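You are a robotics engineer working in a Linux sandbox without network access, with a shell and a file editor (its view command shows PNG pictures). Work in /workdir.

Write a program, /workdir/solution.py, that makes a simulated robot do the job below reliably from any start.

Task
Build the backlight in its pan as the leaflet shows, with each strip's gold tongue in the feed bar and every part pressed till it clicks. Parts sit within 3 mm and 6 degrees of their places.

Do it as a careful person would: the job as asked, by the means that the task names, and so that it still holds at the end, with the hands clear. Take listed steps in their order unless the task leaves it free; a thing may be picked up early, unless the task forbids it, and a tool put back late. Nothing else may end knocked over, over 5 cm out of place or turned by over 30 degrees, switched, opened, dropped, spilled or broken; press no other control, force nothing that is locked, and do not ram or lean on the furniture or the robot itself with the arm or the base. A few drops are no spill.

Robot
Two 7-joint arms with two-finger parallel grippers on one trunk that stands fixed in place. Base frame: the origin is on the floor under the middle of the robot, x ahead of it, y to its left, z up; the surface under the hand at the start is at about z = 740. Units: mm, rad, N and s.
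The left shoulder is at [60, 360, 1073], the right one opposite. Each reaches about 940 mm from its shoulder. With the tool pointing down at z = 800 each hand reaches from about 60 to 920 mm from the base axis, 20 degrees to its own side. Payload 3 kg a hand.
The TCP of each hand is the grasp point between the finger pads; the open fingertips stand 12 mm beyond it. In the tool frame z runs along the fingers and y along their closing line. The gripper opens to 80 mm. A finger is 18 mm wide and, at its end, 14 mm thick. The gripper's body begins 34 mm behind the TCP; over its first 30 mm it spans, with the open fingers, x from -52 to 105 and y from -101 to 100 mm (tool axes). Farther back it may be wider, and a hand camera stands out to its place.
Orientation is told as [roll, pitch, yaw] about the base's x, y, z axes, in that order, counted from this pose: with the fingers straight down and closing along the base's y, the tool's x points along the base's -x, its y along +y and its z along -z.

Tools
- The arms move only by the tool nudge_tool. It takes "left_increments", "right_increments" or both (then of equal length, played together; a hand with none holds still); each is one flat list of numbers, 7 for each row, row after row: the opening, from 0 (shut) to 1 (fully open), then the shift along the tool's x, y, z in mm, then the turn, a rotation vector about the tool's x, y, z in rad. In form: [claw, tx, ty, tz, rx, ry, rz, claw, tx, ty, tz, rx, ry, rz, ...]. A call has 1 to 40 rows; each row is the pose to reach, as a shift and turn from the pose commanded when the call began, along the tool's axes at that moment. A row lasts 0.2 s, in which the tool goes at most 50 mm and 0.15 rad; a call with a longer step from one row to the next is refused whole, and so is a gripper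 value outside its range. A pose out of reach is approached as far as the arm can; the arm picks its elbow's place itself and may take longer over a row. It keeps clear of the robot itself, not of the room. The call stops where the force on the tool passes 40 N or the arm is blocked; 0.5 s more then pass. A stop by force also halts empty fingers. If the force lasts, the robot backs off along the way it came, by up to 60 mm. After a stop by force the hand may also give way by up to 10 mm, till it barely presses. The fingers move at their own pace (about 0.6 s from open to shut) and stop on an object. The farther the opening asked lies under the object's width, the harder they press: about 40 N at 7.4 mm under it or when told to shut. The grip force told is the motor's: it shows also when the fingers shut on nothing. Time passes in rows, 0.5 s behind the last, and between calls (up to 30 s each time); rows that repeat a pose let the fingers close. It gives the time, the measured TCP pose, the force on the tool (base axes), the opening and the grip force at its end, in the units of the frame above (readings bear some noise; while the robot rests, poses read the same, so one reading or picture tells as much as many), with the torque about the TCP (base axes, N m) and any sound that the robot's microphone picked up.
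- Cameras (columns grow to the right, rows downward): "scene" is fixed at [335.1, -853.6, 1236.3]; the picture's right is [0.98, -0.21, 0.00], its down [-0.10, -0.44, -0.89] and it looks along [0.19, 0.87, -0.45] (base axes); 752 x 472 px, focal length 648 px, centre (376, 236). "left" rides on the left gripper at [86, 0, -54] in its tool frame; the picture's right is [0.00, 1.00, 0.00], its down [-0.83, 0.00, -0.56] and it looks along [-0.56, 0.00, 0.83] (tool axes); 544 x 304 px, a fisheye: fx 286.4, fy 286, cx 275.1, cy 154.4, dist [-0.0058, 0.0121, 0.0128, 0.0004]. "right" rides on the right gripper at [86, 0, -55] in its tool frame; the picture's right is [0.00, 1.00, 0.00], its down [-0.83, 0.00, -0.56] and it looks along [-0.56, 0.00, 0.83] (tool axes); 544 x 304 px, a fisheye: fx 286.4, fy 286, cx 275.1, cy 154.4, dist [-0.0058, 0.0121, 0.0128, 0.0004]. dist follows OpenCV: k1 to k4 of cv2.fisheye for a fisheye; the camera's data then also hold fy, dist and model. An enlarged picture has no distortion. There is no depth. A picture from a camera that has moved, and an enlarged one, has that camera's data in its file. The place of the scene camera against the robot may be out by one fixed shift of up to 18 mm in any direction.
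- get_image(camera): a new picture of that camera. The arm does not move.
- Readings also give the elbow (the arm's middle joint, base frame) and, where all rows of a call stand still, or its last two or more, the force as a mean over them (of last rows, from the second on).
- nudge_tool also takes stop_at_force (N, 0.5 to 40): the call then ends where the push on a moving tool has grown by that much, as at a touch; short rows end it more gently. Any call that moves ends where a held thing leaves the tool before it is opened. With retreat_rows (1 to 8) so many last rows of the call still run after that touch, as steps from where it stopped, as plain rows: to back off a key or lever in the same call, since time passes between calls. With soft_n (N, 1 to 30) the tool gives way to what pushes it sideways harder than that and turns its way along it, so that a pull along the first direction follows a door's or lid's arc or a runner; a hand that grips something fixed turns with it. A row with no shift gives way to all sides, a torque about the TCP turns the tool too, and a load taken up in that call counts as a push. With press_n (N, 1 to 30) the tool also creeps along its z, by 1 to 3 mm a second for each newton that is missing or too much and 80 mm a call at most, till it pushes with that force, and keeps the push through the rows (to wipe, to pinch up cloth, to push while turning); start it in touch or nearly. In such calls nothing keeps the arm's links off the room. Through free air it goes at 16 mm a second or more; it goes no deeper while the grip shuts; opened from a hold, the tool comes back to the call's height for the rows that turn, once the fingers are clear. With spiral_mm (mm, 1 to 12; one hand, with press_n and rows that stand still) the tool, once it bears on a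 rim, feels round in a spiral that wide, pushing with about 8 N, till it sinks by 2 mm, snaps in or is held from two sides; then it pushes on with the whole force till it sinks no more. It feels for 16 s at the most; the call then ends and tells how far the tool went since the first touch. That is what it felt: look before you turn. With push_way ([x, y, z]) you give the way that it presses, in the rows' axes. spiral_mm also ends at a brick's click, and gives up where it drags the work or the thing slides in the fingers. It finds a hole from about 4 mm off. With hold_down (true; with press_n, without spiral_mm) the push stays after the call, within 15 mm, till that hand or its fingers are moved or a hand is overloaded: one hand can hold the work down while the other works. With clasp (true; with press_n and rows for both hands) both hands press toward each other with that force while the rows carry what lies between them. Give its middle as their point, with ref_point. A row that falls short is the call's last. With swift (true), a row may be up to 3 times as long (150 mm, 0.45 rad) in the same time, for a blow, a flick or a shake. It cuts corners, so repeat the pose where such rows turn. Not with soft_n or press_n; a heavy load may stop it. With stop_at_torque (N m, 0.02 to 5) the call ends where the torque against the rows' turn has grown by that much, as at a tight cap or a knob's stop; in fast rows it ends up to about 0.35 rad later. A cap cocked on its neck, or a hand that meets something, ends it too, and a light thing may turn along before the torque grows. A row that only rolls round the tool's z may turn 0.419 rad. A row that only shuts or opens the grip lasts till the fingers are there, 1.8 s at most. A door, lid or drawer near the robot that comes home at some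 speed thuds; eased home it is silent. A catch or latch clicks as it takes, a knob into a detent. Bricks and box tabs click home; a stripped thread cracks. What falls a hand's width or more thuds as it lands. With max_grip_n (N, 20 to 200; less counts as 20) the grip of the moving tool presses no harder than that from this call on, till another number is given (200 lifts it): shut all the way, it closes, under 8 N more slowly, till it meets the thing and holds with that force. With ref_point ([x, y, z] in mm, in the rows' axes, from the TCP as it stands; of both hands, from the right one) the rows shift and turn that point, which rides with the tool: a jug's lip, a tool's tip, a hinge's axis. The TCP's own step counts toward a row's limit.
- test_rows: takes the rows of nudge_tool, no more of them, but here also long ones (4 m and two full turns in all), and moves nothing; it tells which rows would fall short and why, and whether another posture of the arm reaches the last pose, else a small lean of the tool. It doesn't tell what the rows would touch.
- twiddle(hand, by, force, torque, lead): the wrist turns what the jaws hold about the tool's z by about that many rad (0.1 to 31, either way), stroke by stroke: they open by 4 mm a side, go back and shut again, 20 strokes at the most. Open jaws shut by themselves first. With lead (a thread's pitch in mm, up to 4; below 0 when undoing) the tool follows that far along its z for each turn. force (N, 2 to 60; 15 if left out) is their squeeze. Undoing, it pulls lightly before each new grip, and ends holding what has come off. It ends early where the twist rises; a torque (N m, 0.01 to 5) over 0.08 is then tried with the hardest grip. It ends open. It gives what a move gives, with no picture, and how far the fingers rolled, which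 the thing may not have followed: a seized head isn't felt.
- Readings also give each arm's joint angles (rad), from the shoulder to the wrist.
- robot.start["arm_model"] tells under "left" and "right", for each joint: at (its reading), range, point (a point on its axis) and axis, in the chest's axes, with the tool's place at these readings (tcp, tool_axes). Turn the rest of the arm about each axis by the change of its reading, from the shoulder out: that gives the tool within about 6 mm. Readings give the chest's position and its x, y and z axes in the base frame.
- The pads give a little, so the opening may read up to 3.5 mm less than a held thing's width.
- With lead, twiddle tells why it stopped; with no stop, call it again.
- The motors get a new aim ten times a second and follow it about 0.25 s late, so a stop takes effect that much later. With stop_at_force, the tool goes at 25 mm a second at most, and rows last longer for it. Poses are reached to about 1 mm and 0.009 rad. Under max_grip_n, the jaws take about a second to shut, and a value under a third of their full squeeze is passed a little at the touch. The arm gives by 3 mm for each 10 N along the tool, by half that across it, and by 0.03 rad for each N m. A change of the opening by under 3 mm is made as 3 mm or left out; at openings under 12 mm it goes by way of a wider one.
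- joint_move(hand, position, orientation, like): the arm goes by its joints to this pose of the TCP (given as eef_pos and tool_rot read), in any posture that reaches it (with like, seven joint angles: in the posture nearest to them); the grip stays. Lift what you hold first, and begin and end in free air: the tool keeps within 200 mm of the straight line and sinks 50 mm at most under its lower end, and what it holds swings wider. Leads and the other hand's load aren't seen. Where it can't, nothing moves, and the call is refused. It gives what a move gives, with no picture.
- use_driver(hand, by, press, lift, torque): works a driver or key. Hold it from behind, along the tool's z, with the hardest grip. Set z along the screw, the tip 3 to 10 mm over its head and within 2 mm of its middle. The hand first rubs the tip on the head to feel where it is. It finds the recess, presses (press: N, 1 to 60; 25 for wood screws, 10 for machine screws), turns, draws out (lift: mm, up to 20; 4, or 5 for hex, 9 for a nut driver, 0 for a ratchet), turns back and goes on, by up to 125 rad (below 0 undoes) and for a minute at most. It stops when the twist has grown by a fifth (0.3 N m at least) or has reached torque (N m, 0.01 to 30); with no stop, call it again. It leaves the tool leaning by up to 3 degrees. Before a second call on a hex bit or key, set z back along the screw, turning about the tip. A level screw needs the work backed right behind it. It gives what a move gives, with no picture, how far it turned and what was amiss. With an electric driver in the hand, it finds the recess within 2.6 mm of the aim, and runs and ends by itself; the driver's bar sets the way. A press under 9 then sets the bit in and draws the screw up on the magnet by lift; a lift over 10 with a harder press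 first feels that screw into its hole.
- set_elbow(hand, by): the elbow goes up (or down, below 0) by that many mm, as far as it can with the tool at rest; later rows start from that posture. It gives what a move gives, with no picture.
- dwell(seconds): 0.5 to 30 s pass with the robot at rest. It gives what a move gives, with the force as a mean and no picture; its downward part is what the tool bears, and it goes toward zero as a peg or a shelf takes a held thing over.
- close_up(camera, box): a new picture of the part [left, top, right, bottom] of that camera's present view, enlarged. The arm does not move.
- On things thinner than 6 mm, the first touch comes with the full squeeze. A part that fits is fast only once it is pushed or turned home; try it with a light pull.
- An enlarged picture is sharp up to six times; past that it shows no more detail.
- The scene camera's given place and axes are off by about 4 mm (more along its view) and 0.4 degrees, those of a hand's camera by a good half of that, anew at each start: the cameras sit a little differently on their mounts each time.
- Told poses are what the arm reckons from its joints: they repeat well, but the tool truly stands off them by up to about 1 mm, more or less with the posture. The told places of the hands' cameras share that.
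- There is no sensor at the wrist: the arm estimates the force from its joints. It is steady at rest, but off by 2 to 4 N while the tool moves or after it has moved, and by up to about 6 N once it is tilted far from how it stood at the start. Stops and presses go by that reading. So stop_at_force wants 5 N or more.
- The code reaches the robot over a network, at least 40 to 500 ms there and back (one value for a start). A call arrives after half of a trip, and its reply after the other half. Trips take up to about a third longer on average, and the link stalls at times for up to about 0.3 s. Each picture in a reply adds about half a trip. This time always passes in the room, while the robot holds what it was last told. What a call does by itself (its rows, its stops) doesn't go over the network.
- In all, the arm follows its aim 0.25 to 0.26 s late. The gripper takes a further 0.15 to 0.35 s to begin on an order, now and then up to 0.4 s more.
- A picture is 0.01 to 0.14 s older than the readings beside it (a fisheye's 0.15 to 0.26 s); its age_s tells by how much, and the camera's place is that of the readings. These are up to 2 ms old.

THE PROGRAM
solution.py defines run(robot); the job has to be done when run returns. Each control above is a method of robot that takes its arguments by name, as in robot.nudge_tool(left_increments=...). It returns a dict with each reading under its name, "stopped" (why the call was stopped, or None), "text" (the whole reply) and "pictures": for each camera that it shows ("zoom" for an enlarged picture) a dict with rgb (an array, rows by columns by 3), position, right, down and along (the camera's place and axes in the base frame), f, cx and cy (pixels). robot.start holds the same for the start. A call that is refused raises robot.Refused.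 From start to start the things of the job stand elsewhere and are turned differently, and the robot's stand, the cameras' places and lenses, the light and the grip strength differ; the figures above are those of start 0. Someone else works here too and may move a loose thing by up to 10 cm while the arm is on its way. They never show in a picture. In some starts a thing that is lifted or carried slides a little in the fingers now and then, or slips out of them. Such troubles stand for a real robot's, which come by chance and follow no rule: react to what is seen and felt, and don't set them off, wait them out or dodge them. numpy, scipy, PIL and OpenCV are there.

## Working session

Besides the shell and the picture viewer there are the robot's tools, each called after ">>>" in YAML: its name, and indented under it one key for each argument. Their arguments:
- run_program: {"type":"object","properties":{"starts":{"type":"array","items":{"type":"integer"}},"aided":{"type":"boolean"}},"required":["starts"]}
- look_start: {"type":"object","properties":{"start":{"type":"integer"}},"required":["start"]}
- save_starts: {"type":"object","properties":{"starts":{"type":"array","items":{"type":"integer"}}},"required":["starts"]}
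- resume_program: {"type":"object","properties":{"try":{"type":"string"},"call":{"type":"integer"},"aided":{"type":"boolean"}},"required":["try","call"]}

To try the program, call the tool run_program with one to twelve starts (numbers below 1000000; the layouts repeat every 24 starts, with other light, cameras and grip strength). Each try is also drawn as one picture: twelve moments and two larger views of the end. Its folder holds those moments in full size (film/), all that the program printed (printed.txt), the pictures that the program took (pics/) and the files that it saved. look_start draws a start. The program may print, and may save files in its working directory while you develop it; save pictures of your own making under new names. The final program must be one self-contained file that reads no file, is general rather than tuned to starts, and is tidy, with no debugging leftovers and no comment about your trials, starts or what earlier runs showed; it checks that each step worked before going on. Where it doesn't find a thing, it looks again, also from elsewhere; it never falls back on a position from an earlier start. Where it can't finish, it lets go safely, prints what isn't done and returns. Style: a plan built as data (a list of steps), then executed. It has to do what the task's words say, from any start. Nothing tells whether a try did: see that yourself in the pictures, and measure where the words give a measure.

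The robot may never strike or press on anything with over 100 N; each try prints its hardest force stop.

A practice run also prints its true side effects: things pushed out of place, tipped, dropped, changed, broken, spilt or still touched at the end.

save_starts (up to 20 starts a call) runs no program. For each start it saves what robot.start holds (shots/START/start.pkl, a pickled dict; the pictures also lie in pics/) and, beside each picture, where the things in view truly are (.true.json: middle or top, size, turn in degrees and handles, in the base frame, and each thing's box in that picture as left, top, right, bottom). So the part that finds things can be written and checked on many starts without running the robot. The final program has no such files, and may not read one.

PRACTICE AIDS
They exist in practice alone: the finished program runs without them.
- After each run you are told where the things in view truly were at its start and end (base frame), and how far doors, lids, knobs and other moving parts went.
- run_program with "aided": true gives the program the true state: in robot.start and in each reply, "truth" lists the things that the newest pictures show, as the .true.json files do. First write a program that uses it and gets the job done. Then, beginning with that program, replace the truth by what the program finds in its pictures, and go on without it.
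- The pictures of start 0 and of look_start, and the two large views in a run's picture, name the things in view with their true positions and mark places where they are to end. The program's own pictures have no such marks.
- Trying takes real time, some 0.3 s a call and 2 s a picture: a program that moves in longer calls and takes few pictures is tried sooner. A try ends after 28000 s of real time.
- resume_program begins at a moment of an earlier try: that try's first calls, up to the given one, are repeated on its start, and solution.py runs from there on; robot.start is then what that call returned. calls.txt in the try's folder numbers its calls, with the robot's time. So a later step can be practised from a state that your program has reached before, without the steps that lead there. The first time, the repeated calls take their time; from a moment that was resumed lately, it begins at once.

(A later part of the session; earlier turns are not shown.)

```bash
cd /workdir && cat build.sh && wc -l src/* && cat src/a_geom.py src/b_models.py
```

```text
#!/bin/bash
# ./build.sh [extra.py]  -> development build
cd /workdir; cat src/[a-y]_*.py src/z_dev.py $1 > solution.py; python3 -m py_compile solution.py
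   83 src/a_geom.py
  188 src/b_models.py
  152 src/c_view.py
  205 src/d_find.py
  105 src/e_arm.py
   89 src/f_bench.py
  265 src/g_job.py
   19 src/h_run.py
   34 src/z_dev.py
 1140 total
"""Builds the backlight in its pan: feed bar, four light strips, five support pins, two end rails.

Each hand first calibrates its camera on its own finger pads and on the pan. Then, for each step
of the plan, a part is found, gripped, measured in the fingers, set on its seat and pressed till
its click is heard. Poses are 4 x 4 matrices; units are mm, rad and N.
"""
import copy
import functools
import itertools
from dataclasses import dataclass, replace

import cv2
import numpy as np
from numpy.linalg import inv, norm
from scipy import ndimage
from scipy.linalg import block_diag
from scipy.spatial import cKDTree
from scipy.spatial.transform import Rotation

PI = np.pi


# ---------------------------------------------------------------- geometry

def frame(xyz=(0, 0, 0), yaw=0.0, pitch=0.0, roll=0.0):
    pose = np.eye(4)
    pose[:3, :3] = Rotation.from_euler("xyz", [roll, pitch, yaw]).as_matrix()
    pose[:3, 3] = xyz
    return pose


def twist(six):
    """The pose made of a shift and a rotation vector."""
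    pose = np.eye(4)
    pose[:3, :3] = cv2.Rodrigues(np.array(six[3:], float))[0]
    pose[:3, 3] = six[:3]
    return pose


def turn_of(pose):
    return Rotation.from_matrix(pose[:3, :3]).as_rotvec()


def angles(pose):
    """Yaw, pitch and roll of a pose."""
    return np.array([np.arctan2(pose[1, 0], pose[0, 0]), -np.arcsin(np.clip(pose[2, 0], -1, 1)),
                     np.arctan2(pose[2, 1], pose[2, 2])])


def apply(pose, points):
    return np.asarray(points, float) @ pose[:3, :3].T + pose[:3, 3]


def shifted(pose, by):
    pose = pose.copy()
    pose[:3, 3] += by
    return pose


def raised(pose, by):
    return shifted(pose, (0, 0, by))


def wrap(angle):
    return (angle + PI) % (2 * PI) - PI


def box(xs, ys, zs):
    """The corners of a box."""
    return np.array(list(itertools.product(xs, ys, zs)), float)


def lathe(profile, x=0.0, y=0.0):
    """Points of an upright round solid with the given (radius, height) profile."""
    turn = np.arange(24) * PI / 12
    return np.vstack([np.c_[x + r * np.cos(turn), y + r * np.sin(turn), np.full(24, z)] for r, z in profile])


def block(xs, ys, zs, step=2.5):
    """Points that fill a box."""
    return box(*(np.linspace(a, b, int(np.ceil((b - a) / step)) + 1) for a, b in (xs, ys, zs)))


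# ---------------------------------------------------------------- what things look like

def brighter(fall):
    return fall.mean(-1)


def darker(fall):
    return -fall.mean(-1)


def redder(fall):
    return fall[..., 0]


def yellower(fall):
    return fall[..., :2].mean(-1) - fall[..., 2]


def greener(fall):
    return fall[..., 1] - fall[..., 0]


def blacker(fall):
    return np.maximum(-1.5 * greener(fall), 0.5 * darker(fall))


def unlike(fall):
    return norm(fall, axis=-1) / np.sqrt(3)


@dataclass(eq=False)
class Patch:
    """Convex solids with one outline; `cue` rates a change of colour from its outside to its inside."""
    solids: list
    cue: callable
    spacing: float = 1.0
    only: callable = None
    on_hand: bool = False


# The hand's frame: origin at the TCP, z up along the fingers, y their closing line, the camera at -x.
FINGERTIP = 12.2
CAMERA_AT = np.array([-86.0, 0.0, 54.0])
PAD = [-8.8, 9.5, -9.6, 5.0]


def gripper_boxes(opening):
    """Boxes round the fingertips, fingers, body, rear box, camera, its bracket and the wrist."""
    gap = opening / 2
    return [((-9, 9), (gap, gap + 15), (-FINGERTIP, 7)), ((-9, 9), (-gap - 15, -gap), (-FINGERTIP, 7)),
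            ((-11, 11), (gap, gap + 27), (7, 40)), ((-11, 11), (-gap - 27, -gap), (7, 40)),
            ((-22, 22), (-102, 102), (34, 60)), ((-32, 32), (-104, 104), (60, 130)),
            ((30, 53), (-28, 28), (56, 115)), ((-112, -70), (-15, 15), (44, 90)),
            ((-85, -30), (-8, 8), (66, 115)), ((-55, 55), (-90, 90), (115, 280))]


def pad_shape(opening):
    """The outer and lower edges of the black pads, on the side that faces the camera."""
    gap = opening / 2
    faces = [box([PAD[0]], (side * gap, side * (gap + PAD[1])), (PAD[2], PAD[3])) for side in (1, -1)]
    return [Patch(faces, darker, 0.15, lambda p: (abs(p[:, 1]) > gap + 1) & (p[:, 2] < PAD[3] - 1), True)]


# The pan's frame: origin in the middle of its underside, y along its length toward the feed bar.
SOCKETS = np.array([(48, 75, 12), (48, -85, 12), (0, -5, 12), (-48, 75, 12), (-48, -85, 12)], float)
RIBS = (72, 24, -24, -72)


def socket_shape(sockets):
    return [Patch([lathe([(7.2, z)], x, y) for x, y, z in sockets], brighter),
            Patch([lathe([(3.95, z)], x, y) for x, y, z in sockets], darker, 0.6)]


RIM_SHAPE = [Patch([box((-97.8, 97.8), (s * 150.2, s * 152.8), [25.8]) for s in (1, -1)]
                   + [box((s * 95.2, s * 97.8), (-152.8, 152.8), [25.8]) for s in (1, -1)], brighter, 6)]


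def rib_shape(ribs):
    return [Patch([box((x - 4.65, x + 4.65), (-130.7, 99.7), [11.3]) for x in ribs], brighter, 6)]


def walls(outer_x, outer_y, zs):
    return np.vstack([block((-outer_x, outer_x), (s * outer_y,) * 2, zs, 5) for s in (1, -1)]
                     + [block((s * outer_x,) * 2, (-outer_y, outer_y), zs, 5) for s in (1, -1)])


# The fixture in the pan's frame: guides hold the pan on a green mat, on which the leaflet stands.
MAT_X, MAT_Y, MAT_THICKNESS = (-203, 151), (-310, 310), 12
TABLE_EDGE = -223
MAT_HEIGHT = 740 + MAT_THICKNESS
PAN_BULK = np.vstack([walls(98, 153, (6, 26)), block((-90, 90), (-145, 145), (18, 18), 10)])
EDGE_BULK = np.vstack([block((x, x), (-450, 450), (z, z), 8) for x, z in ((MAT_X[0], 0), (TABLE_EDGE, -MAT_THICKNESS))])
LEAFLET_BULK = apply(frame((MAT_X[1], 0, 0), pitch=-0.944), block((0, 330), (-210, 210), (0, 0), 15))


def within(u, v, us, vs):
    return (u >= us[0]) & (u <= us[1]) & (v >= vs[0]) & (v <= vs[1])


def paleness(rgb):
    return np.log(rgb.min(-1) + 15)


def greyness(rgb):
    """0 for the green of the mat, 1 for what has no green tint."""
    return np.clip(1 - (rgb[..., 1] - rgb[..., 0]) / (rgb[..., 1] + rgb[..., 0] + 10) / 0.16, 0, 1)


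def blackness(rgb):
    return greyness(rgb) * np.clip((150 - rgb.max(-1)) / 40, 0, 1)


def gaudiness(rgb):
    """How far a colour is from grey and from the green of the mat."""
    return (np.maximum(rgb[..., 0], rgb[..., 2]) - rgb[..., 1] + np.ptp(rgb, axis=-1)) / (rgb.max(-1) + 30)


@dataclass(eq=False)
class Kind:
    """A kind of part. Its frame has the origin under its middle, x along it and z up."""
    name: str
    solids: list
    shape: list
    width: float
    grips: list
    press_at: tuple
    turns: tuple = (0, PI)
    let_go_above: float = -3.0
    rest_heights: tuple = (0,)
    feature: callable = paleness
    pattern: callable = None

    def bulk(self):
        return np.vstack([block(*zip(solid.min(0), solid.max(0)), 6) if len(solid) == 8 else solid[::2]
                          for solid in self.solids])


CLIPS, BAR_HOLES = (-72, -24, 24, 72), (-48, 48)
BAR_PLATE = box((-88, 88), (-9, 9), (0, 1.6))
BAR_CLIPS = [box((x + a, x + b), (-8.1, 8.1), (1.6, top)) for x in CLIPS
             for a, b, top in ((-9.5, 9.5, 2.6), (-9.5, -7.4, 9.4), (7.4, 9.5, 9.4))]
BAR = Kind(
    "feed bar", [BAR_PLATE, *BAR_CLIPS],
    [Patch(BAR_CLIPS, brighter, 2), Patch([lathe([(2.55, 1.4)], x) for x in BAR_HOLES], unlike, 0.7)],
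    width=18, grips=[frame((0, 0, 10.2), yaw) for yaw in (0, PI)], press_at=(0, 0, 1.6), let_go_above=3,
    rest_heights=(12, 0),
    pattern=lambda u, v: within(u, v, (-96, 96), (-11, 11)) * np.where((abs(u % 48 - 24) < 10) & (abs(v) < 9), 1, -1))

LEDS, STRIP_HOLES = (95, 40.5, -14, -68.5, -123), (70, -100)
STRIP_PLATE, TONGUE = box((-134, 116), (-8, 8), (0, 1.6)), box((115, 134), (-6, 6), (0, 1.6))
STRIP = Kind(
    "light strip", [STRIP_PLATE, TONGUE, *(lathe([(7.5, 1.6), (7.5, 5), (5, 7.6)], x) for x in LEDS)],
    [Patch([STRIP_PLATE], brighter, 6), Patch([lathe([(2.45, 0.9)], x) for x in STRIP_HOLES], darker, 0.7),
     Patch([lathe([(2.2, 7.6)], x) for x in LEDS], yellower, 0.7),
     Patch([STRIP_PLATE, TONGUE], redder, 1.5, lambda p: (p[:, 0] > 115.9) | (p[:, 0] < -133.9))],
    width=16, grips=[frame((x, 0, 9.2), yaw) for x in (18, -32) for yaw in (0, PI)], press_at=(14, 0, 1.6),
    turns=(0,), rest_heights=(12, 0),
    pattern=lambda u, v: 2 * within(u, v, (-134, 116), (-8, 8)) - 1 * within(u, v, (-146, 128), (-14, 14)))

RAIL_BODY = box((-94.5, 94.5), (-6.85, 6.85), (0, 12))
RAIL = Kind(
    "end rail", [RAIL_BODY],
    [Patch([RAIL_BODY], blacker, 3, lambda p: abs(p[:, 0]) < 94),
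     Patch([RAIL_BODY], blacker, 0.7, lambda p: abs(p[:, 0]) > 94)],
    width=13.7, grips=[frame(yaw=yaw) @ frame((x, 0, 15)) for x in (-20, -45) for yaw in (0, PI)],
    press_at=(0, 0, 12), feature=blackness,
    pattern=lambda u, v: 2 * within(u, v, (-95, 95), (-8, 8)) - 1 * within(u, v, (-110, 110), (-15, 15)))

ROUND = tuple(np.arange(24) * PI / 12)
PIN_SOLIDS = [lathe([(1.3, 0), (2.5, 2), (2.5, 7)]), lathe([(6.5, 7), (6.5, 16.5), (3, 18.5)]),
              lathe([(3, 18.5), (1.3, 22)])]
PIN_MIDDLE = frame((0, 0, 11.7))
PIN_RESTS = ((PI / 2, 6.5), (2.34, 8.2))  # tilt and height of the middle of a pin on its side or on its cone
PIN = Kind("support pin", PIN_SOLIDS, [Patch(PIN_SOLIDS, brighter, 0.6)], width=13,
           grips=[frame((0, 0, 21.2), yaw) for yaw in ROUND], press_at=(0, 0, 22), turns=ROUND)

HOLDER_TOP = 9
HOLDER_BODY = lathe([(7, 0), (7, HOLDER_TOP)])
HOLDER_SHAPE = [Patch([HOLDER_BODY], lambda fall: -greener(fall)), Patch([lathe([(3.9, HOLDER_TOP)])], darker, 0.6)]


@dataclass(eq=False)
class Part:
    kind: Kind
    pose: np.ndarray
```

```bash
cd /workdir && cat src/c_view.py src/d_find.py
```

```text
# ---------------------------------------------------------------- pictures and outline fitting

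class View:
    """An enlarged picture of a hand's camera, with the hand's pose at the time."""

    def __init__(self, picture, hand_pose, mount, opening, gain):
        self.rgb = picture["rgb"].astype(np.float32) * np.float32(gain)
        self.f = picture["f"]
        self.centre = np.array([picture["cx"], picture["cy"]]) - 0.5
        self.hand_pose, self.opening = hand_pose, opening
        self.camera = hand_pose @ mount
        self.clear = np.zeros(self.rgb.shape[:2], np.uint8)
        self.clear[3:-3, 3:-3] = 1
        self.hide(hand_pose, [box(*b) for b in gripper_boxes(opening)[:6]])

    def pixels(self, local):
        """Pixels of points given in the camera's frame."""
        return self.centre + self.f * local[..., :2] / np.maximum(local[..., 2:], 1.0)

    def project(self, points):
        return self.pixels(apply(inv(self.camera), points))

    def hide(self, pose, solids):
        """Marks what these convex solids cover as not to be seen."""
        for solid in solids:
            grown = solid + np.sign(solid - solid.mean(0))
            hull = cv2.convexHull(np.clip(self.project(apply(pose, grown)), -3e4, 3e4).astype(np.int32))
            cv2.fillConvexPoly(self.clear, hull, 0)

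    def shows(self, pixels):
        column = np.clip(np.rint(pixels[..., 0]), 0, self.clear.shape[1] - 1).astype(int)
        row = np.clip(np.rint(pixels[..., 1]), 0, self.clear.shape[0] - 1).astype(int)
        return self.clear[row, column] > 0

    def colours(self, pixels):
        return cv2.remap(self.rgb, pixels.astype(np.float32), None, cv2.INTER_LINEAR,
                         borderMode=cv2.BORDER_REPLICATE)

    def chart(self, grid):
        """The colours at a grid of points, and which of the points are in sight."""
        pixels = self.project(grid)
        return self.colours(pixels), self.shows(pixels)


def outline(view, to_camera, patch):
    """Points on the visible outline of a patch, with their outward normals in the picture."""
    hulls = []
    for solid in patch.solids:
        local = apply(to_camera, solid)
        if local[:, 2].min() < 2:
            continue
        pixels = view.pixels(local)
        order = cv2.convexHull(pixels.astype(np.float32), returnPoints=False)[:, 0]
        order = np.r_[order, order[0]]
        sides = np.diff(pixels[order], axis=0)
        normals = sides[:, ::-1] * (1, -1) / (norm(sides, axis=1, keepdims=True) + 1e-9)
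        hulls.append((solid[order], normals, (normals * pixels[order[:-1]]).sum(1)))
    points, outward = [np.zeros((0, 3))], [np.zeros((0, 2))]
    for corners, normals, _ in hulls:
        way = np.r_[0, np.cumsum(norm(np.diff(corners, axis=0), axis=1))]
        at = np.arange(patch.spacing / 2, way[-1], patch.spacing)
        points.append(np.column_stack([np.interp(at, way, c) for c in corners.T]))
        outward.append(normals[np.searchsorted(way, at) - 1])
    points, outward = np.vstack(points), np.vstack(outward)
    pixels = view.pixels(apply(to_camera, points))
    keep = (view.shows(pixels) | patch.on_hand) & (patch.only(points) if patch.only else True)
    for _, normals, offsets in hulls:
        keep &= ((pixels + 0.3 * outward) @ normals.T - offsets).max(1) > 0
    return points[keep], outward[keep]


class Edges:
    """The edges that a picture has within `reach` mm of the outline of a shape."""

    def __init__(self, view, to_camera, shape, reach):
        lines = [outline(view, to_camera, patch) for patch in shape]
        self.view, self.cuts = view, np.cumsum([len(points) for points, _ in lines])[:-1]
        self.points, self.normals = (np.vstack(column) for column in zip(*lines))
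        local = apply(to_camera, self.points)
        scale = view.f / local[:, 2]
        self.noise = np.hypot(0.3, 0.08 * scale)
        self.found, self.weight = view.pixels(local), np.zeros(len(local))
        if not len(local):
            return
        ticks = np.arange(-24, 25)
        step = np.maximum(reach * scale / 20, 0.4)
        colours = view.colours(self.found[:, None] + (step[:, None] * ticks)[..., None] * self.normals[:, None])
        fall = -ndimage.gaussian_filter1d(colours, 1.5, axis=1, order=1)
        contrast = np.vstack([patch.cue(part) for patch, part in zip(shape, np.split(fall, self.cuts))])
        span = np.maximum(reach * scale, 1.6) / step
        inner = contrast[:, 1:-1]
        peaks = (inner >= contrast[:, :-2]) & (inner > contrast[:, 2:]) & (abs(ticks[1:-1]) <= span[:, None])
        merit = np.where(peaks, inner * (1 - 0.5 * (ticks[1:-1] / span[:, None]) ** 2), 0)
        rows, best = np.arange(len(local)), merit.argmax(1) + 1
        before, peak, after = (contrast[rows, best + k] for k in (-1, 0, 1))
        between = np.clip(0.5 * (after - before) / np.maximum(2 * peak - before - after, 1e-6), -0.5, 0.5)
        self.found = self.found + (step * (ticks[best] + between))[:, None] * self.normals
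        strength = peak / (colours[rows, best].mean(1) + 25)
        self.weight = np.clip(strength / 0.012 - 0.5, 0, 1) * (merit.max(1) > 0)

    def misses(self, to_camera):
        """How far the outline lies from the edges, in units of their noise."""
        return ((self.view.pixels(apply(to_camera, self.points)) - self.found) * self.normals).sum(1) / self.noise

    def share(self, to_camera):
        """The share of the outline that has an edge on it."""
        hits = (self.weight > 0.3) & (abs(self.misses(to_camera)) < 3)
        return np.mean([part.mean() for part in np.split(hits, self.cuts) if len(part) >= 10] or [0])


SWELL = 0.5  # pixels by which blur and glare make a patch look larger or smaller


def adjust(sightings, spread, reaches):
    """Finds the small parameters that lay outlines on edges.

    `sightings(x)` lists (view, pose in the camera's frame, shape); `spread` is how large each
    parameter is expected to be. Gives the parameters and each sighting's share of hits.
    """
    spread = np.array(spread, float)
    x = np.zeros(len(spread))
    for reach in reaches:
        edges = [Edges(*sighting, reach) for sighting in sightings(x * spread)]
        weight = np.hstack([e.weight for e in edges])

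        def misses(at):
            return np.hstack([e.misses(s[1]) for e, s in zip(edges, sightings(at * spread))])

        miss = misses(x)
        slope = np.column_stack([(misses(x + 1e-3 * unit) - miss) / 1e-3 for unit in np.eye(len(x))])
        swell = block_diag(*(part[:, None] for e in edges for part in np.split(SWELL / e.noise, e.cuts)))
        slope, start = np.hstack([slope, swell]), np.r_[x, np.zeros(swell.shape[1])]
        change = np.zeros(len(start))
        for tolerance in np.geomspace(max(6 * reach, 2), max(reach, 1.5), 8):
            trust = 0.1 * weight / (1 + ((miss + slope @ change) / tolerance) ** 2) ** 2
            weighted = slope.T * trust
            change = -np.linalg.solve(weighted @ slope + np.eye(len(start)), weighted @ miss + start)
        x = x + change[:len(x)]
    return x * spread, [e.share(s[1]) for e, s in zip(edges, sightings(x * spread))]


def fit(shape, pose, views, spread, reaches=(3, 2, 1, 0.6), about=None):
    """Refines the pose of a shape; gives it with the share of its outline that lies on edges.

    `spread` holds the expected shifts and turns, in the frame `about` or else in the shape's own.
    """
    about = pose if about is None else about
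    starts, rest = [inv(view.camera) @ about for view in views], inv(about) @ pose
    x, shares = adjust(lambda x: [(v, s @ twist(x) @ rest, shape) for v, s in zip(views, starts)], spread, reaches)
    return about @ twist(x) @ rest, np.mean(shares)


# ---------------------------------------------------------------- finding things

def level(pose, xs, ys, z, step):
    """A grid of points at one height of a frame."""
    x, y = np.meshgrid(np.arange(*xs, step), np.arange(*ys, step), indexing="ij")
    return apply(pose, np.dstack([x, y, np.full(x.shape, z)]))


def chart(views, grid, feature):
    """A feature of colour over a grid; near and steep views count most."""
    total, weights = 0, 0
    for view in views:
        colours, seen = view.chart(grid)
        rays = view.camera[:3, 3] - grid
        weight = seen * (100 * rays[..., 2] / (rays ** 2).sum(-1)) ** 2 * rays[..., 2] ** 4 / (rays ** 2).sum(-1) ** 2
        total, weights = total + weight * feature(colours), weights + weight
    values = total / np.maximum(weights, 1e-12)
    return np.where(weights > 0, values, np.median(values[weights > 0]) if weights.any() else 0).astype(np.float32)


def summits(scores, apart, least, count):
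    """The cells of the highest local maxima of a map."""
    cells = np.argwhere((scores == ndimage.maximum_filter(scores, apart)) & (scores > least))
    return sorted(map(tuple, cells), key=lambda cell: -scores[cell])[:count]


def spot(values, grid, pattern, turns, least, count):
    """Poses at which a pattern, positive inside and negative round about, best matches a chart."""
    along = grid[1, 0] - grid[0, 0]
    step = norm(along)
    half = int(230 / step)
    x, y = np.mgrid[-half:half + 1, -half:half + 1] * step
    scores = []
    for turn in turns:
        marks = pattern(x * np.cos(turn) + y * np.sin(turn), y * np.cos(turn) - x * np.sin(turn))
        spare = half - abs(np.argwhere(marks) - half).max(0)
        marks = marks[spare[0]:len(marks) - spare[0], spare[1]:len(marks) - spare[1]]
        kernel = (marks > 0) / (marks > 0).sum() - (marks < 0) / (marks < 0).sum()
        scores.append(cv2.filter2D(values, -1, kernel.astype(np.float32), borderType=cv2.BORDER_REPLICATE))
    best = np.argmax(scores, 0)
    return [frame(grid[cell], np.arctan2(along[1], along[0]) + turns[best[cell]])
            for cell in summits(np.max(scores, 0), int(30 / step), least, count)]


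def best_views(views, points, count=2):
    """The views that show most of the points, from near and from above."""
    def merit(view):
        ray = view.camera[:3, 3] - points.mean(0)
        return view.shows(view.project(points)).mean() ** 3 * ray[2] ** 2 / norm(ray) ** 3

    ranked = sorted(views, key=merit, reverse=True)
    return [view for view in ranked[:count] if merit(view) >= 0.4 * merit(ranked[0])]


def find_pan(views):
    """The rough pose of the pan: a grey oblong with green mat all round it."""
    def pattern(u, v):
        return 1 * within(u, v, (-98, 98), (-153, 153)) + within(u, v, (-110, 110), (-165, 165)) \
            - within(u, v, (-135, 135), (-183, 183))

    grid = level(np.eye(4), (250, 950), (-500, 500), MAT_HEIGHT + 13, 4)
    values = chart(views, grid, greyness)
    return next((raised(pose, -13) for pose in spot(values, grid, pattern, np.linspace(-0.5, 0.5, 21), 0.45, 1)), None)


def find_sockets(view, pan):
    """The pose of the pan from its five sockets, near a rough pose."""
    def pattern(u, v):
        radius = np.min([np.hypot(u - x, v - y) for x, y, _ in SOCKETS], 0)
        return 1 * ((radius > 4) & (radius < 7)) - (radius < 2.8)

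    grid = level(pan, (-100, 100), (-130, 130), 12, 0.7)
    poses = spot(chart([view], grid, paleness), grid, pattern, np.linspace(-0.12, 0.12, 21), 0.25, 1)
    return next((raised(pose, -12) for pose in poses), None)


def calibration(views, mount, pan):
    """The camera's pose on the hand and the pan's pose that agree with the pads and sockets as seen."""
    fingers = copy.copy(views[0])
    fingers.rgb = np.max([view.rgb for view in views], 0)
    pads, sockets = pad_shape(fingers.opening), socket_shape(SOCKETS)
    x, _ = adjust(lambda x: [(fingers, inv(mount @ frame(x)), pads)], (3, 3, 3), (6, 4, 2, 1))
    mount = mount @ frame(x)
    views[1].camera = views[1].hand_pose @ mount
    pan = find_sockets(views[1], pan)
    if pan is None:
        return None

    def sightings(x):
        to_camera = inv(mount @ twist(x[:6]))
        return [(view, to_camera @ inv(view.hand_pose) @ pan @ twist(x[6:]), sockets) for view in views] \
            + [(fingers, to_camera, pads)]

    x, shares = adjust(sightings, (2, 2, 2, 0.002, 0.002, 0.002, 3, 3, 3, 0, 0, 0.02), (2.5, 2, 1, 0.6, 0.6))
    LOG("calibrated", x, shares, (pan @ twist(x[6:]))[:3, 3])
    return (mount @ twist(x[:6]), pan @ twist(x[6:])) if np.mean(shares[:-1]) > 0.35 else None


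def apart(parts, taken):
    """Those of the parts, taken in turn, that do not lie where another one does."""
    kept = []
    for part in parts:
        bulk = cKDTree(apply(part.pose, part.kind.bulk)[:, :2])
        if all((cKDTree(apply(other.pose, other.kind.bulk)[:, :2]).query(bulk.data)[0] < 5).mean() < 0.25
               for other in taken + kept):
            kept.append(part)
    return kept


def find_long_parts(kind, pan, views):
    """Bars, strips or rails, the best match first."""
    found = []
    top = kind.shape[0].solids[0][:, 2].max()
    middle = frame(kind.solids[0].mean(0))
    for height in kind.rest_heights:
        grid = mat_level(pan, height + top, 2)
        for guess in spot(chart(views, grid, kind.feature), grid, kind.pattern, np.arange(60) * PI / 60, 0.4, 8):
            guess = raised(guess, -top)
            chosen = best_views(views, apply(guess, kind.bulk))
            found += [fit(kind.shape, start, chosen, (8, 3, 0, 0, 0, 0.03), (10, 5, 3, 1.5, 0.8))
                      for start in (guess, guess @ middle @ frame(yaw=PI) @ inv(middle))[:3 - len(kind.turns)]]
    DEBUG(kind.name, pan, found)
    return [Part(kind, pose) for pose, share in sorted(found, key=lambda result: -result[1]) if share > 0.55]


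def mat_level(pan, height, step):
    return level(pan, (TABLE_EDGE - 20, MAT_X[1] + 90), (MAT_Y[0] - 30, MAT_Y[1] + 30), height, step)


def blobs(views, grid, feature, least, count):
    """Places of a 1.5 mm grid where a spot of a pin's size stands out, with how much it does."""
    values = chart(views, grid, feature)
    smooth = ndimage.gaussian_filter(values, 1)
    around = [ndimage.shift(smooth, (9.5 * np.cos(a), 9.5 * np.sin(a)), order=0, mode="nearest") for a in ROUND[::2]]
    scores = ndimage.gaussian_filter(values, 2.2) - np.sort(around, 0)[-2]
    return [(grid[cell], scores[cell]) for cell in summits(scores, 11, least, count)]


def find_pins(pan, views):
    """Likely places of pins, the likeliest first; each is taken to stand until it is seen from near."""
    found = [blob for height in (12, 5, 6 - MAT_THICKNESS)
             for blob in blobs(views, mat_level(pan, height, 1.5), paleness, 0.15, 25)]
    DEBUG("pin", pan, [(frame(p), s) for p, s in found])
    return [Part(PIN, frame(place) @ inv(PIN_MIDDLE)) for place, _ in sorted(found, key=lambda blob: -blob[1])]


def is_upright(pose):
    return pose[2, 2] > 0.95


def ground(places):
    """The height of the mat, the table or the floor under places given in the pan's frame."""
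    x, y = places[..., 0], places[..., 1]
    return np.where((x > MAT_X[0]) & (abs(y) < MAT_Y[1]), 0, np.where(x > TABLE_EDGE, -MAT_THICKNESS, -MAT_HEIGHT))


def read_pin(pan, place, views):
    """How a pin stands or lies, from near views of which the first looks straight down on it."""
    near = blobs(views[:1], level(frame(place), (-24, 24), (-24, 24), 0, 1.5), paleness, 0.05, 3)
    if not near:
        return None
    place = apply(inv(pan), min(near, key=lambda blob: norm(blob[0] - place) - 30 * blob[1])[0])
    floor = pan @ frame((*place[:2], ground(place)))
    reaches = (4, 3, 2, 1, 0.6)
    fits = [fit(PIN.shape, floor, views, (3, 3, 2, 0.02, 0.02, 0), reaches)]
    if fits[0][1] < 0.8:
        middles = [floor @ frame((0, 0, height), yaw, tilt) for tilt, height in PIN_RESTS for yaw in ROUND[::3]]
        fits += [fit(PIN.shape, middle @ inv(PIN_MIDDLE), views, (3, 3, 3, 0.3, 0.15, 0), (5, 4) + reaches, middle)
                 for middle in middles]
    DEBUG("read_pin", pan, fits)
    pose, share = max(fits, key=lambda result: result[1])
    x, y, z = pose[:3, 2]
    LOG("  pin", apply(inv(pan), pose[:3, 3]), pose[:3, 2], share)
    if share < 0.55:
        return None
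    return frame(pose[:3, 3]) if is_upright(pose) else frame(pose[:3, 3], np.arctan2(y, x), np.arccos(z))


def find_holders(pan, views):
    guesses = [frame(place - (0, 0, 6)) for place, _ in blobs(views, mat_level(pan, 6, 1.5)[:90], blackness, 0.3, 8)]
    fits = [fit(HOLDER_SHAPE, guess, best_views(views, apply(guess, HOLDER_BODY)), (3, 3, 0.3, 0, 0, 0))
            for guess in guesses]
    DEBUG("holder", pan, fits)
    return [pose for pose, share in fits if share > 0.45]


def find_clutter(pan, views):
    """Points that fill the coloured things beside the mat: slim ones count as tall, wide ones as low."""
    grid = level(pan, (TABLE_EDGE, 200), (-440, 440), 5 - MAT_THICKNESS, 6)
    beside = abs(apply(inv(pan), grid)[..., 1]) > MAT_Y[1]
    charts = [view.chart(grid) for view in views]
    gaudy = np.all([(gaudiness(colours) > 0.4) | ~seen for colours, seen in charts], 0)
    labels, count = ndimage.label(gaudy & beside & np.any([seen for _, seen in charts], 0))
    feet = [grid[labels == label] for label in range(1, count + 1)]
    return np.vstack([np.zeros((0, 3))] + [foot + (0, 0, z) for foot in feet if len(foot) > 2
                                           for z in (np.arange(15, 110, 15) if len(foot) < 90 else (35,))])


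def finger_gain(view):
    """The colour balance that makes the white fingers and black pads of the open hand grey."""
    colours, _ = view.chart(apply(view.hand_pose, np.stack(
        [block((-9, -9), sorted((s * 42, s * 52)), (-8, 4), 1) for s in (1, -1)])))
    return colours.mean() / colours.mean((0, 1))
```

```bash
cd /workdir && cat src/e_arm.py src/f_bench.py
```

```text
# ---------------------------------------------------------------- one arm

class Trouble(Exception):
    """Something went wrong that another attempt may mend."""


class Arm:
    """Moves one hand and takes its pictures. `pose` is where it is, `aim` where it is told to be."""

    def __init__(self, robot, side):
        self.robot, self.side, self.sign = robot, side, 1 if side == "left" else -1
        self.shoulder = np.add(robot.start["chest position"], robot.start["arm_model"][side]["point"][0])
        self.parking = frame((340, 480 * self.sign, 1050))
        self.clicks = 0
        self.read(robot.start)
        self.aim, self.opening = self.pose, 80
        self.lens = robot.start["pictures"][side]
        camera = np.eye(4)
        camera[:3] = np.column_stack([self.lens[key] for key in ("right", "down", "along", "position")])
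        self.mount, self.gain = inv(self.pose) @ camera, np.ones(3)

    def read(self, reply):
        self.pose = frame(reply[self.side + "_eef_pos"], *reply[self.side + "_tool_rot"][::-1])
        self.width = reply[self.side + "_gripper_width"]
        self.clicks += any(sound in str(reply.get("heard")) for sound in ("snap", "click"))

    def easy_yaw(self, pose):
        """The yaw that has the wrist in the middle of its range."""
        x, y, _ = pose[:3, 3] - self.shoulder
        return np.arctan2(y, x) - self.sign * PI / 4

    def strain(self, pose):
        """A cost that grows as the arm nears full stretch or the end of the wrist's range."""
        stretch = norm((apply(pose, (0, 0, 200)) - self.shoulder)[:2])
        roll = abs(wrap(angles(pose)[0] - self.easy_yaw(pose)))
        return (max(stretch - 700, 0) / 45) ** 2 + (max(roll - 2.2, 0) / 0.25) ** 2

    def way(self, goals, stride=45, turn=0.13, start=None):
        """Poses along straight lines through the goals; the wrist turns within its range."""
        def coordinates(pose):
            yaw, pitch, roll = angles(pose)
            return np.r_[pose[:3, 3], self.easy_yaw(pose) + wrap(yaw - self.easy_yaw(pose)), pitch, roll]

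        poses = []
        ends = [coordinates(pose) for pose in (self.aim if start is None else start, *goals)]
        for a, b in zip(ends, ends[1:]):
            count = int(max(norm((b - a)[:3]) / stride, norm((b - a)[3:]) / turn)) + 1
            poses += [frame(c[:3], *c[3:]) for c in np.linspace(a, b, count + 1)[1:]]
        return poses

    def rows(self, poses):
        numbers = []
        for pose in poses:
            change = inv(self.aim) @ pose
            numbers += [self.opening / 80, *(change[:3, 3] * (-1, 1, -1)), *(turn_of(change) * (-1, 1, -1))]
        return {self.side + "_increments": [float(number) for number in numbers]}

    def reaches(self, goals):
        return "every row is in reach" in self.robot.test_rows(**self.rows(self.way(goals, 400, 1.0)))["text"]

    def move(self, *goals, stride=45, rest=0, opening=None):
        self.opening = self.opening if opening is None else opening
        poses = self.way(goals, stride) + [goals[-1]] * rest
        while poses:
            call, poses = poses[:22], poses[22:]
            reply = self.robot.nudge_tool(**self.rows(call))
            self.read(reply)
            off = inv(call[-1]) @ self.pose
            astray = reply["stopped"] or norm(off[:3, 3]) > 6 or norm(turn_of(off)) > 0.05
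            self.aim = self.pose if astray else call[-1]
            if reply["stopped"]:
                raise Trouble(f"the {self.side} arm was stopped: {reply['stopped']}")

    def set_fingers(self, opening):
        self.move(self.aim, rest=3, opening=opening)

    def settle(self, goal, tolerance=0.35):
        """Corrects the aim till the hand really stands at the goal."""
        for _ in range(4):
            error = inv(self.pose) @ goal
            if norm(error[:3, 3] * (1, 1, 0.5)) < tolerance and norm(turn_of(error) * (0.3, 0.5, 1)) < tolerance / 70:
                return
            self.move(self.aim @ error, stride=8, rest=2)

    def feel_down(self, depth, force, stride=2.0):
        """Goes down till the push grows by `force`; tells whether it did within `depth`."""
        reply = self.robot.nudge_tool(**self.rows(self.way([raised(self.aim, -depth)], stride)), stop_at_force=force)
        self.read(reply)
        self.aim = raised(self.aim, self.pose[2, 3] - self.aim[2, 3] if reply["stopped"] else -depth)
        return bool(reply["stopped"])

    def look(self, at=None, radius=25):
        """A wide view, or one of what lies within `radius` of a point."""
        height, width = self.lens["rgb"].shape[:2]
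        centre, half = np.array([self.lens["cx"], height / 2]), 185
        if at is not None:
            ray = apply(inv(self.pose @ self.mount), at)
            bearing = ray[:2] / norm(ray[:2]) * np.arctan2(norm(ray[:2]), ray[2])
            centre = np.clip((self.lens["cx"], self.lens["cy"]) + self.lens["f"] * bearing, 0, (width, height))
            half = self.lens["f"] * np.arctan(radius / norm(ray))
        frame_box = np.clip([centre - half, centre + half], 0, (width, height)).round().astype(int).ravel().tolist()
        picture = self.robot.close_up(camera=self.side, box=frame_box)["pictures"]["zoom"]
        return View(picture, self.pose, self.mount, self.width, self.gain)


# ---------------------------------------------------------------- the workbench

def eye(camera_place, yaw=0.0, lean=0.0):
    """The pose of a hand whose camera is at the given place."""
    return frame(camera_place, yaw, lean) @ frame(-CAMERA_AT)


def clearance(pose, boxes, points):
    """The least distance from boxes in a hand's frame to any of the points; negative inside."""
    local = apply(inv(pose), points)
    gaps = [np.maximum(low - local, local - high) for low, high in np.transpose(boxes, (0, 2, 1))]
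    return min((norm(np.maximum(gap, 0), axis=1) + np.minimum(gap.max(1), 0)).min(initial=99) for gap in gaps)


class Bench:
    """What is known of the things on the bench, and how the arms get about among them."""

    def __init__(self, robot):
        self.arms = [Arm(robot, "right"), Arm(robot, "left")]
        self.active = self.pan = None
        self.loose, self.seated, self.holders, self.clutter = [], [], [], np.zeros((0, 3))

    def obstacles(self, but=None):
        return np.vstack([apply(self.pan, PAN_BULK), apply(self.pan, LEAFLET_BULK), self.clutter,
                          *(apply(pose, HOLDER_BODY) for pose in self.holders),
                          *(apply(part.pose, part.kind.bulk) for part in self.loose if part is not but)])

    def travel(self, arm, goal, **how):
        """Goes up, across and down, as low as is safe."""
        obstacles = self.obstacles()
        obstacles = obstacles[obstacles[:, 2] > self.pan[2, 3] + 20]
        for height in self.pan[2, 3] + np.arange(62, 300, 20):
            up, over = (raised(pose, max(height - pose[2, 3], 0)) for pose in (arm.aim, goal))
            if all(clearance(pose, gripper_boxes(80), obstacles) > 15 for pose in arm.way([over], 30, 0.2, up)):
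                break
        arm.move(up, over, goal, **how)

    def use(self, arm):
        """Parks the arm that worked last, unless it is this one."""
        if self.active not in (None, arm):
            self.travel(self.active, self.active.parking)
        self.active = arm

    def view_from(self, arm, place, yaw=0.0, lean=0.0):
        self.use(arm)
        self.travel(arm, self.pan @ eye(place, yaw, lean), rest=2, opening=80)
        return arm.look()

    def locate_pan(self):
        for arm in self.arms:
            arm.move(shifted(arm.aim, (min(400 - arm.aim[0, 3], 0), 0, 20)), arm.parking)
        for arm, y in itertools.product(self.arms, (-40, 150, -200)):
            arm.move(frame((470, y, 1070), pitch=0.1), rest=2)
            view = arm.look()
            view.rgb *= finger_gain(view)
            self.pan = find_pan([view])
            if self.pan is not None:
                self.active = arm
                return
            arm.move(arm.parking)
        raise Trouble("the pan is not to be seen")

    def calibrate(self, arm):
        """Finds how the camera sits on the hand, its colour balance, and the pan's exact pose."""
        side = arm.sign
        views = [self.view_from(arm, *where) for where in (
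            ((0, 130 * side, 170), -side * PI / 2), ((-60, 0, 210), 0, 0.3),
            ((-70, -110 * side, 170), side), ((-120, 0, 170),))]
        found = calibration(views, arm.mount, self.pan)
        if found is None:
            raise Trouble("the pan's sockets are not to be seen")
        arm.mount, self.pan = found
        colours, seen = views[1].chart(level(self.pan, (-90, 90), (-145, 145), 5, 4))
        arm.gain = arm.gain * 160 / np.median(colours[seen], 0)

    def survey(self):
        """Looks the whole mat over and lists what is loose on it."""
        views = []
        for arm in sorted(self.arms, key=lambda arm: arm is not self.active):
            views += [self.view_from(arm, (x, y * arm.sign, z), 0, lean)
                      for x, y, z, lean in ((-185, 50, 200, 0.3), (-185, 220, 200, 0.3), (-60, 240, 260, 0.4))]
        self.loose = []
        for kind in (STRIP, BAR, RAIL):
            self.loose += apart(find_long_parts(kind, self.pan, views), self.loose + self.seated)
        self.loose += apart(find_pins(self.pan, views), self.loose + self.seated)
        self.holders = find_holders(self.pan, views)
        self.clutter = find_clutter(self.pan, views)
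```

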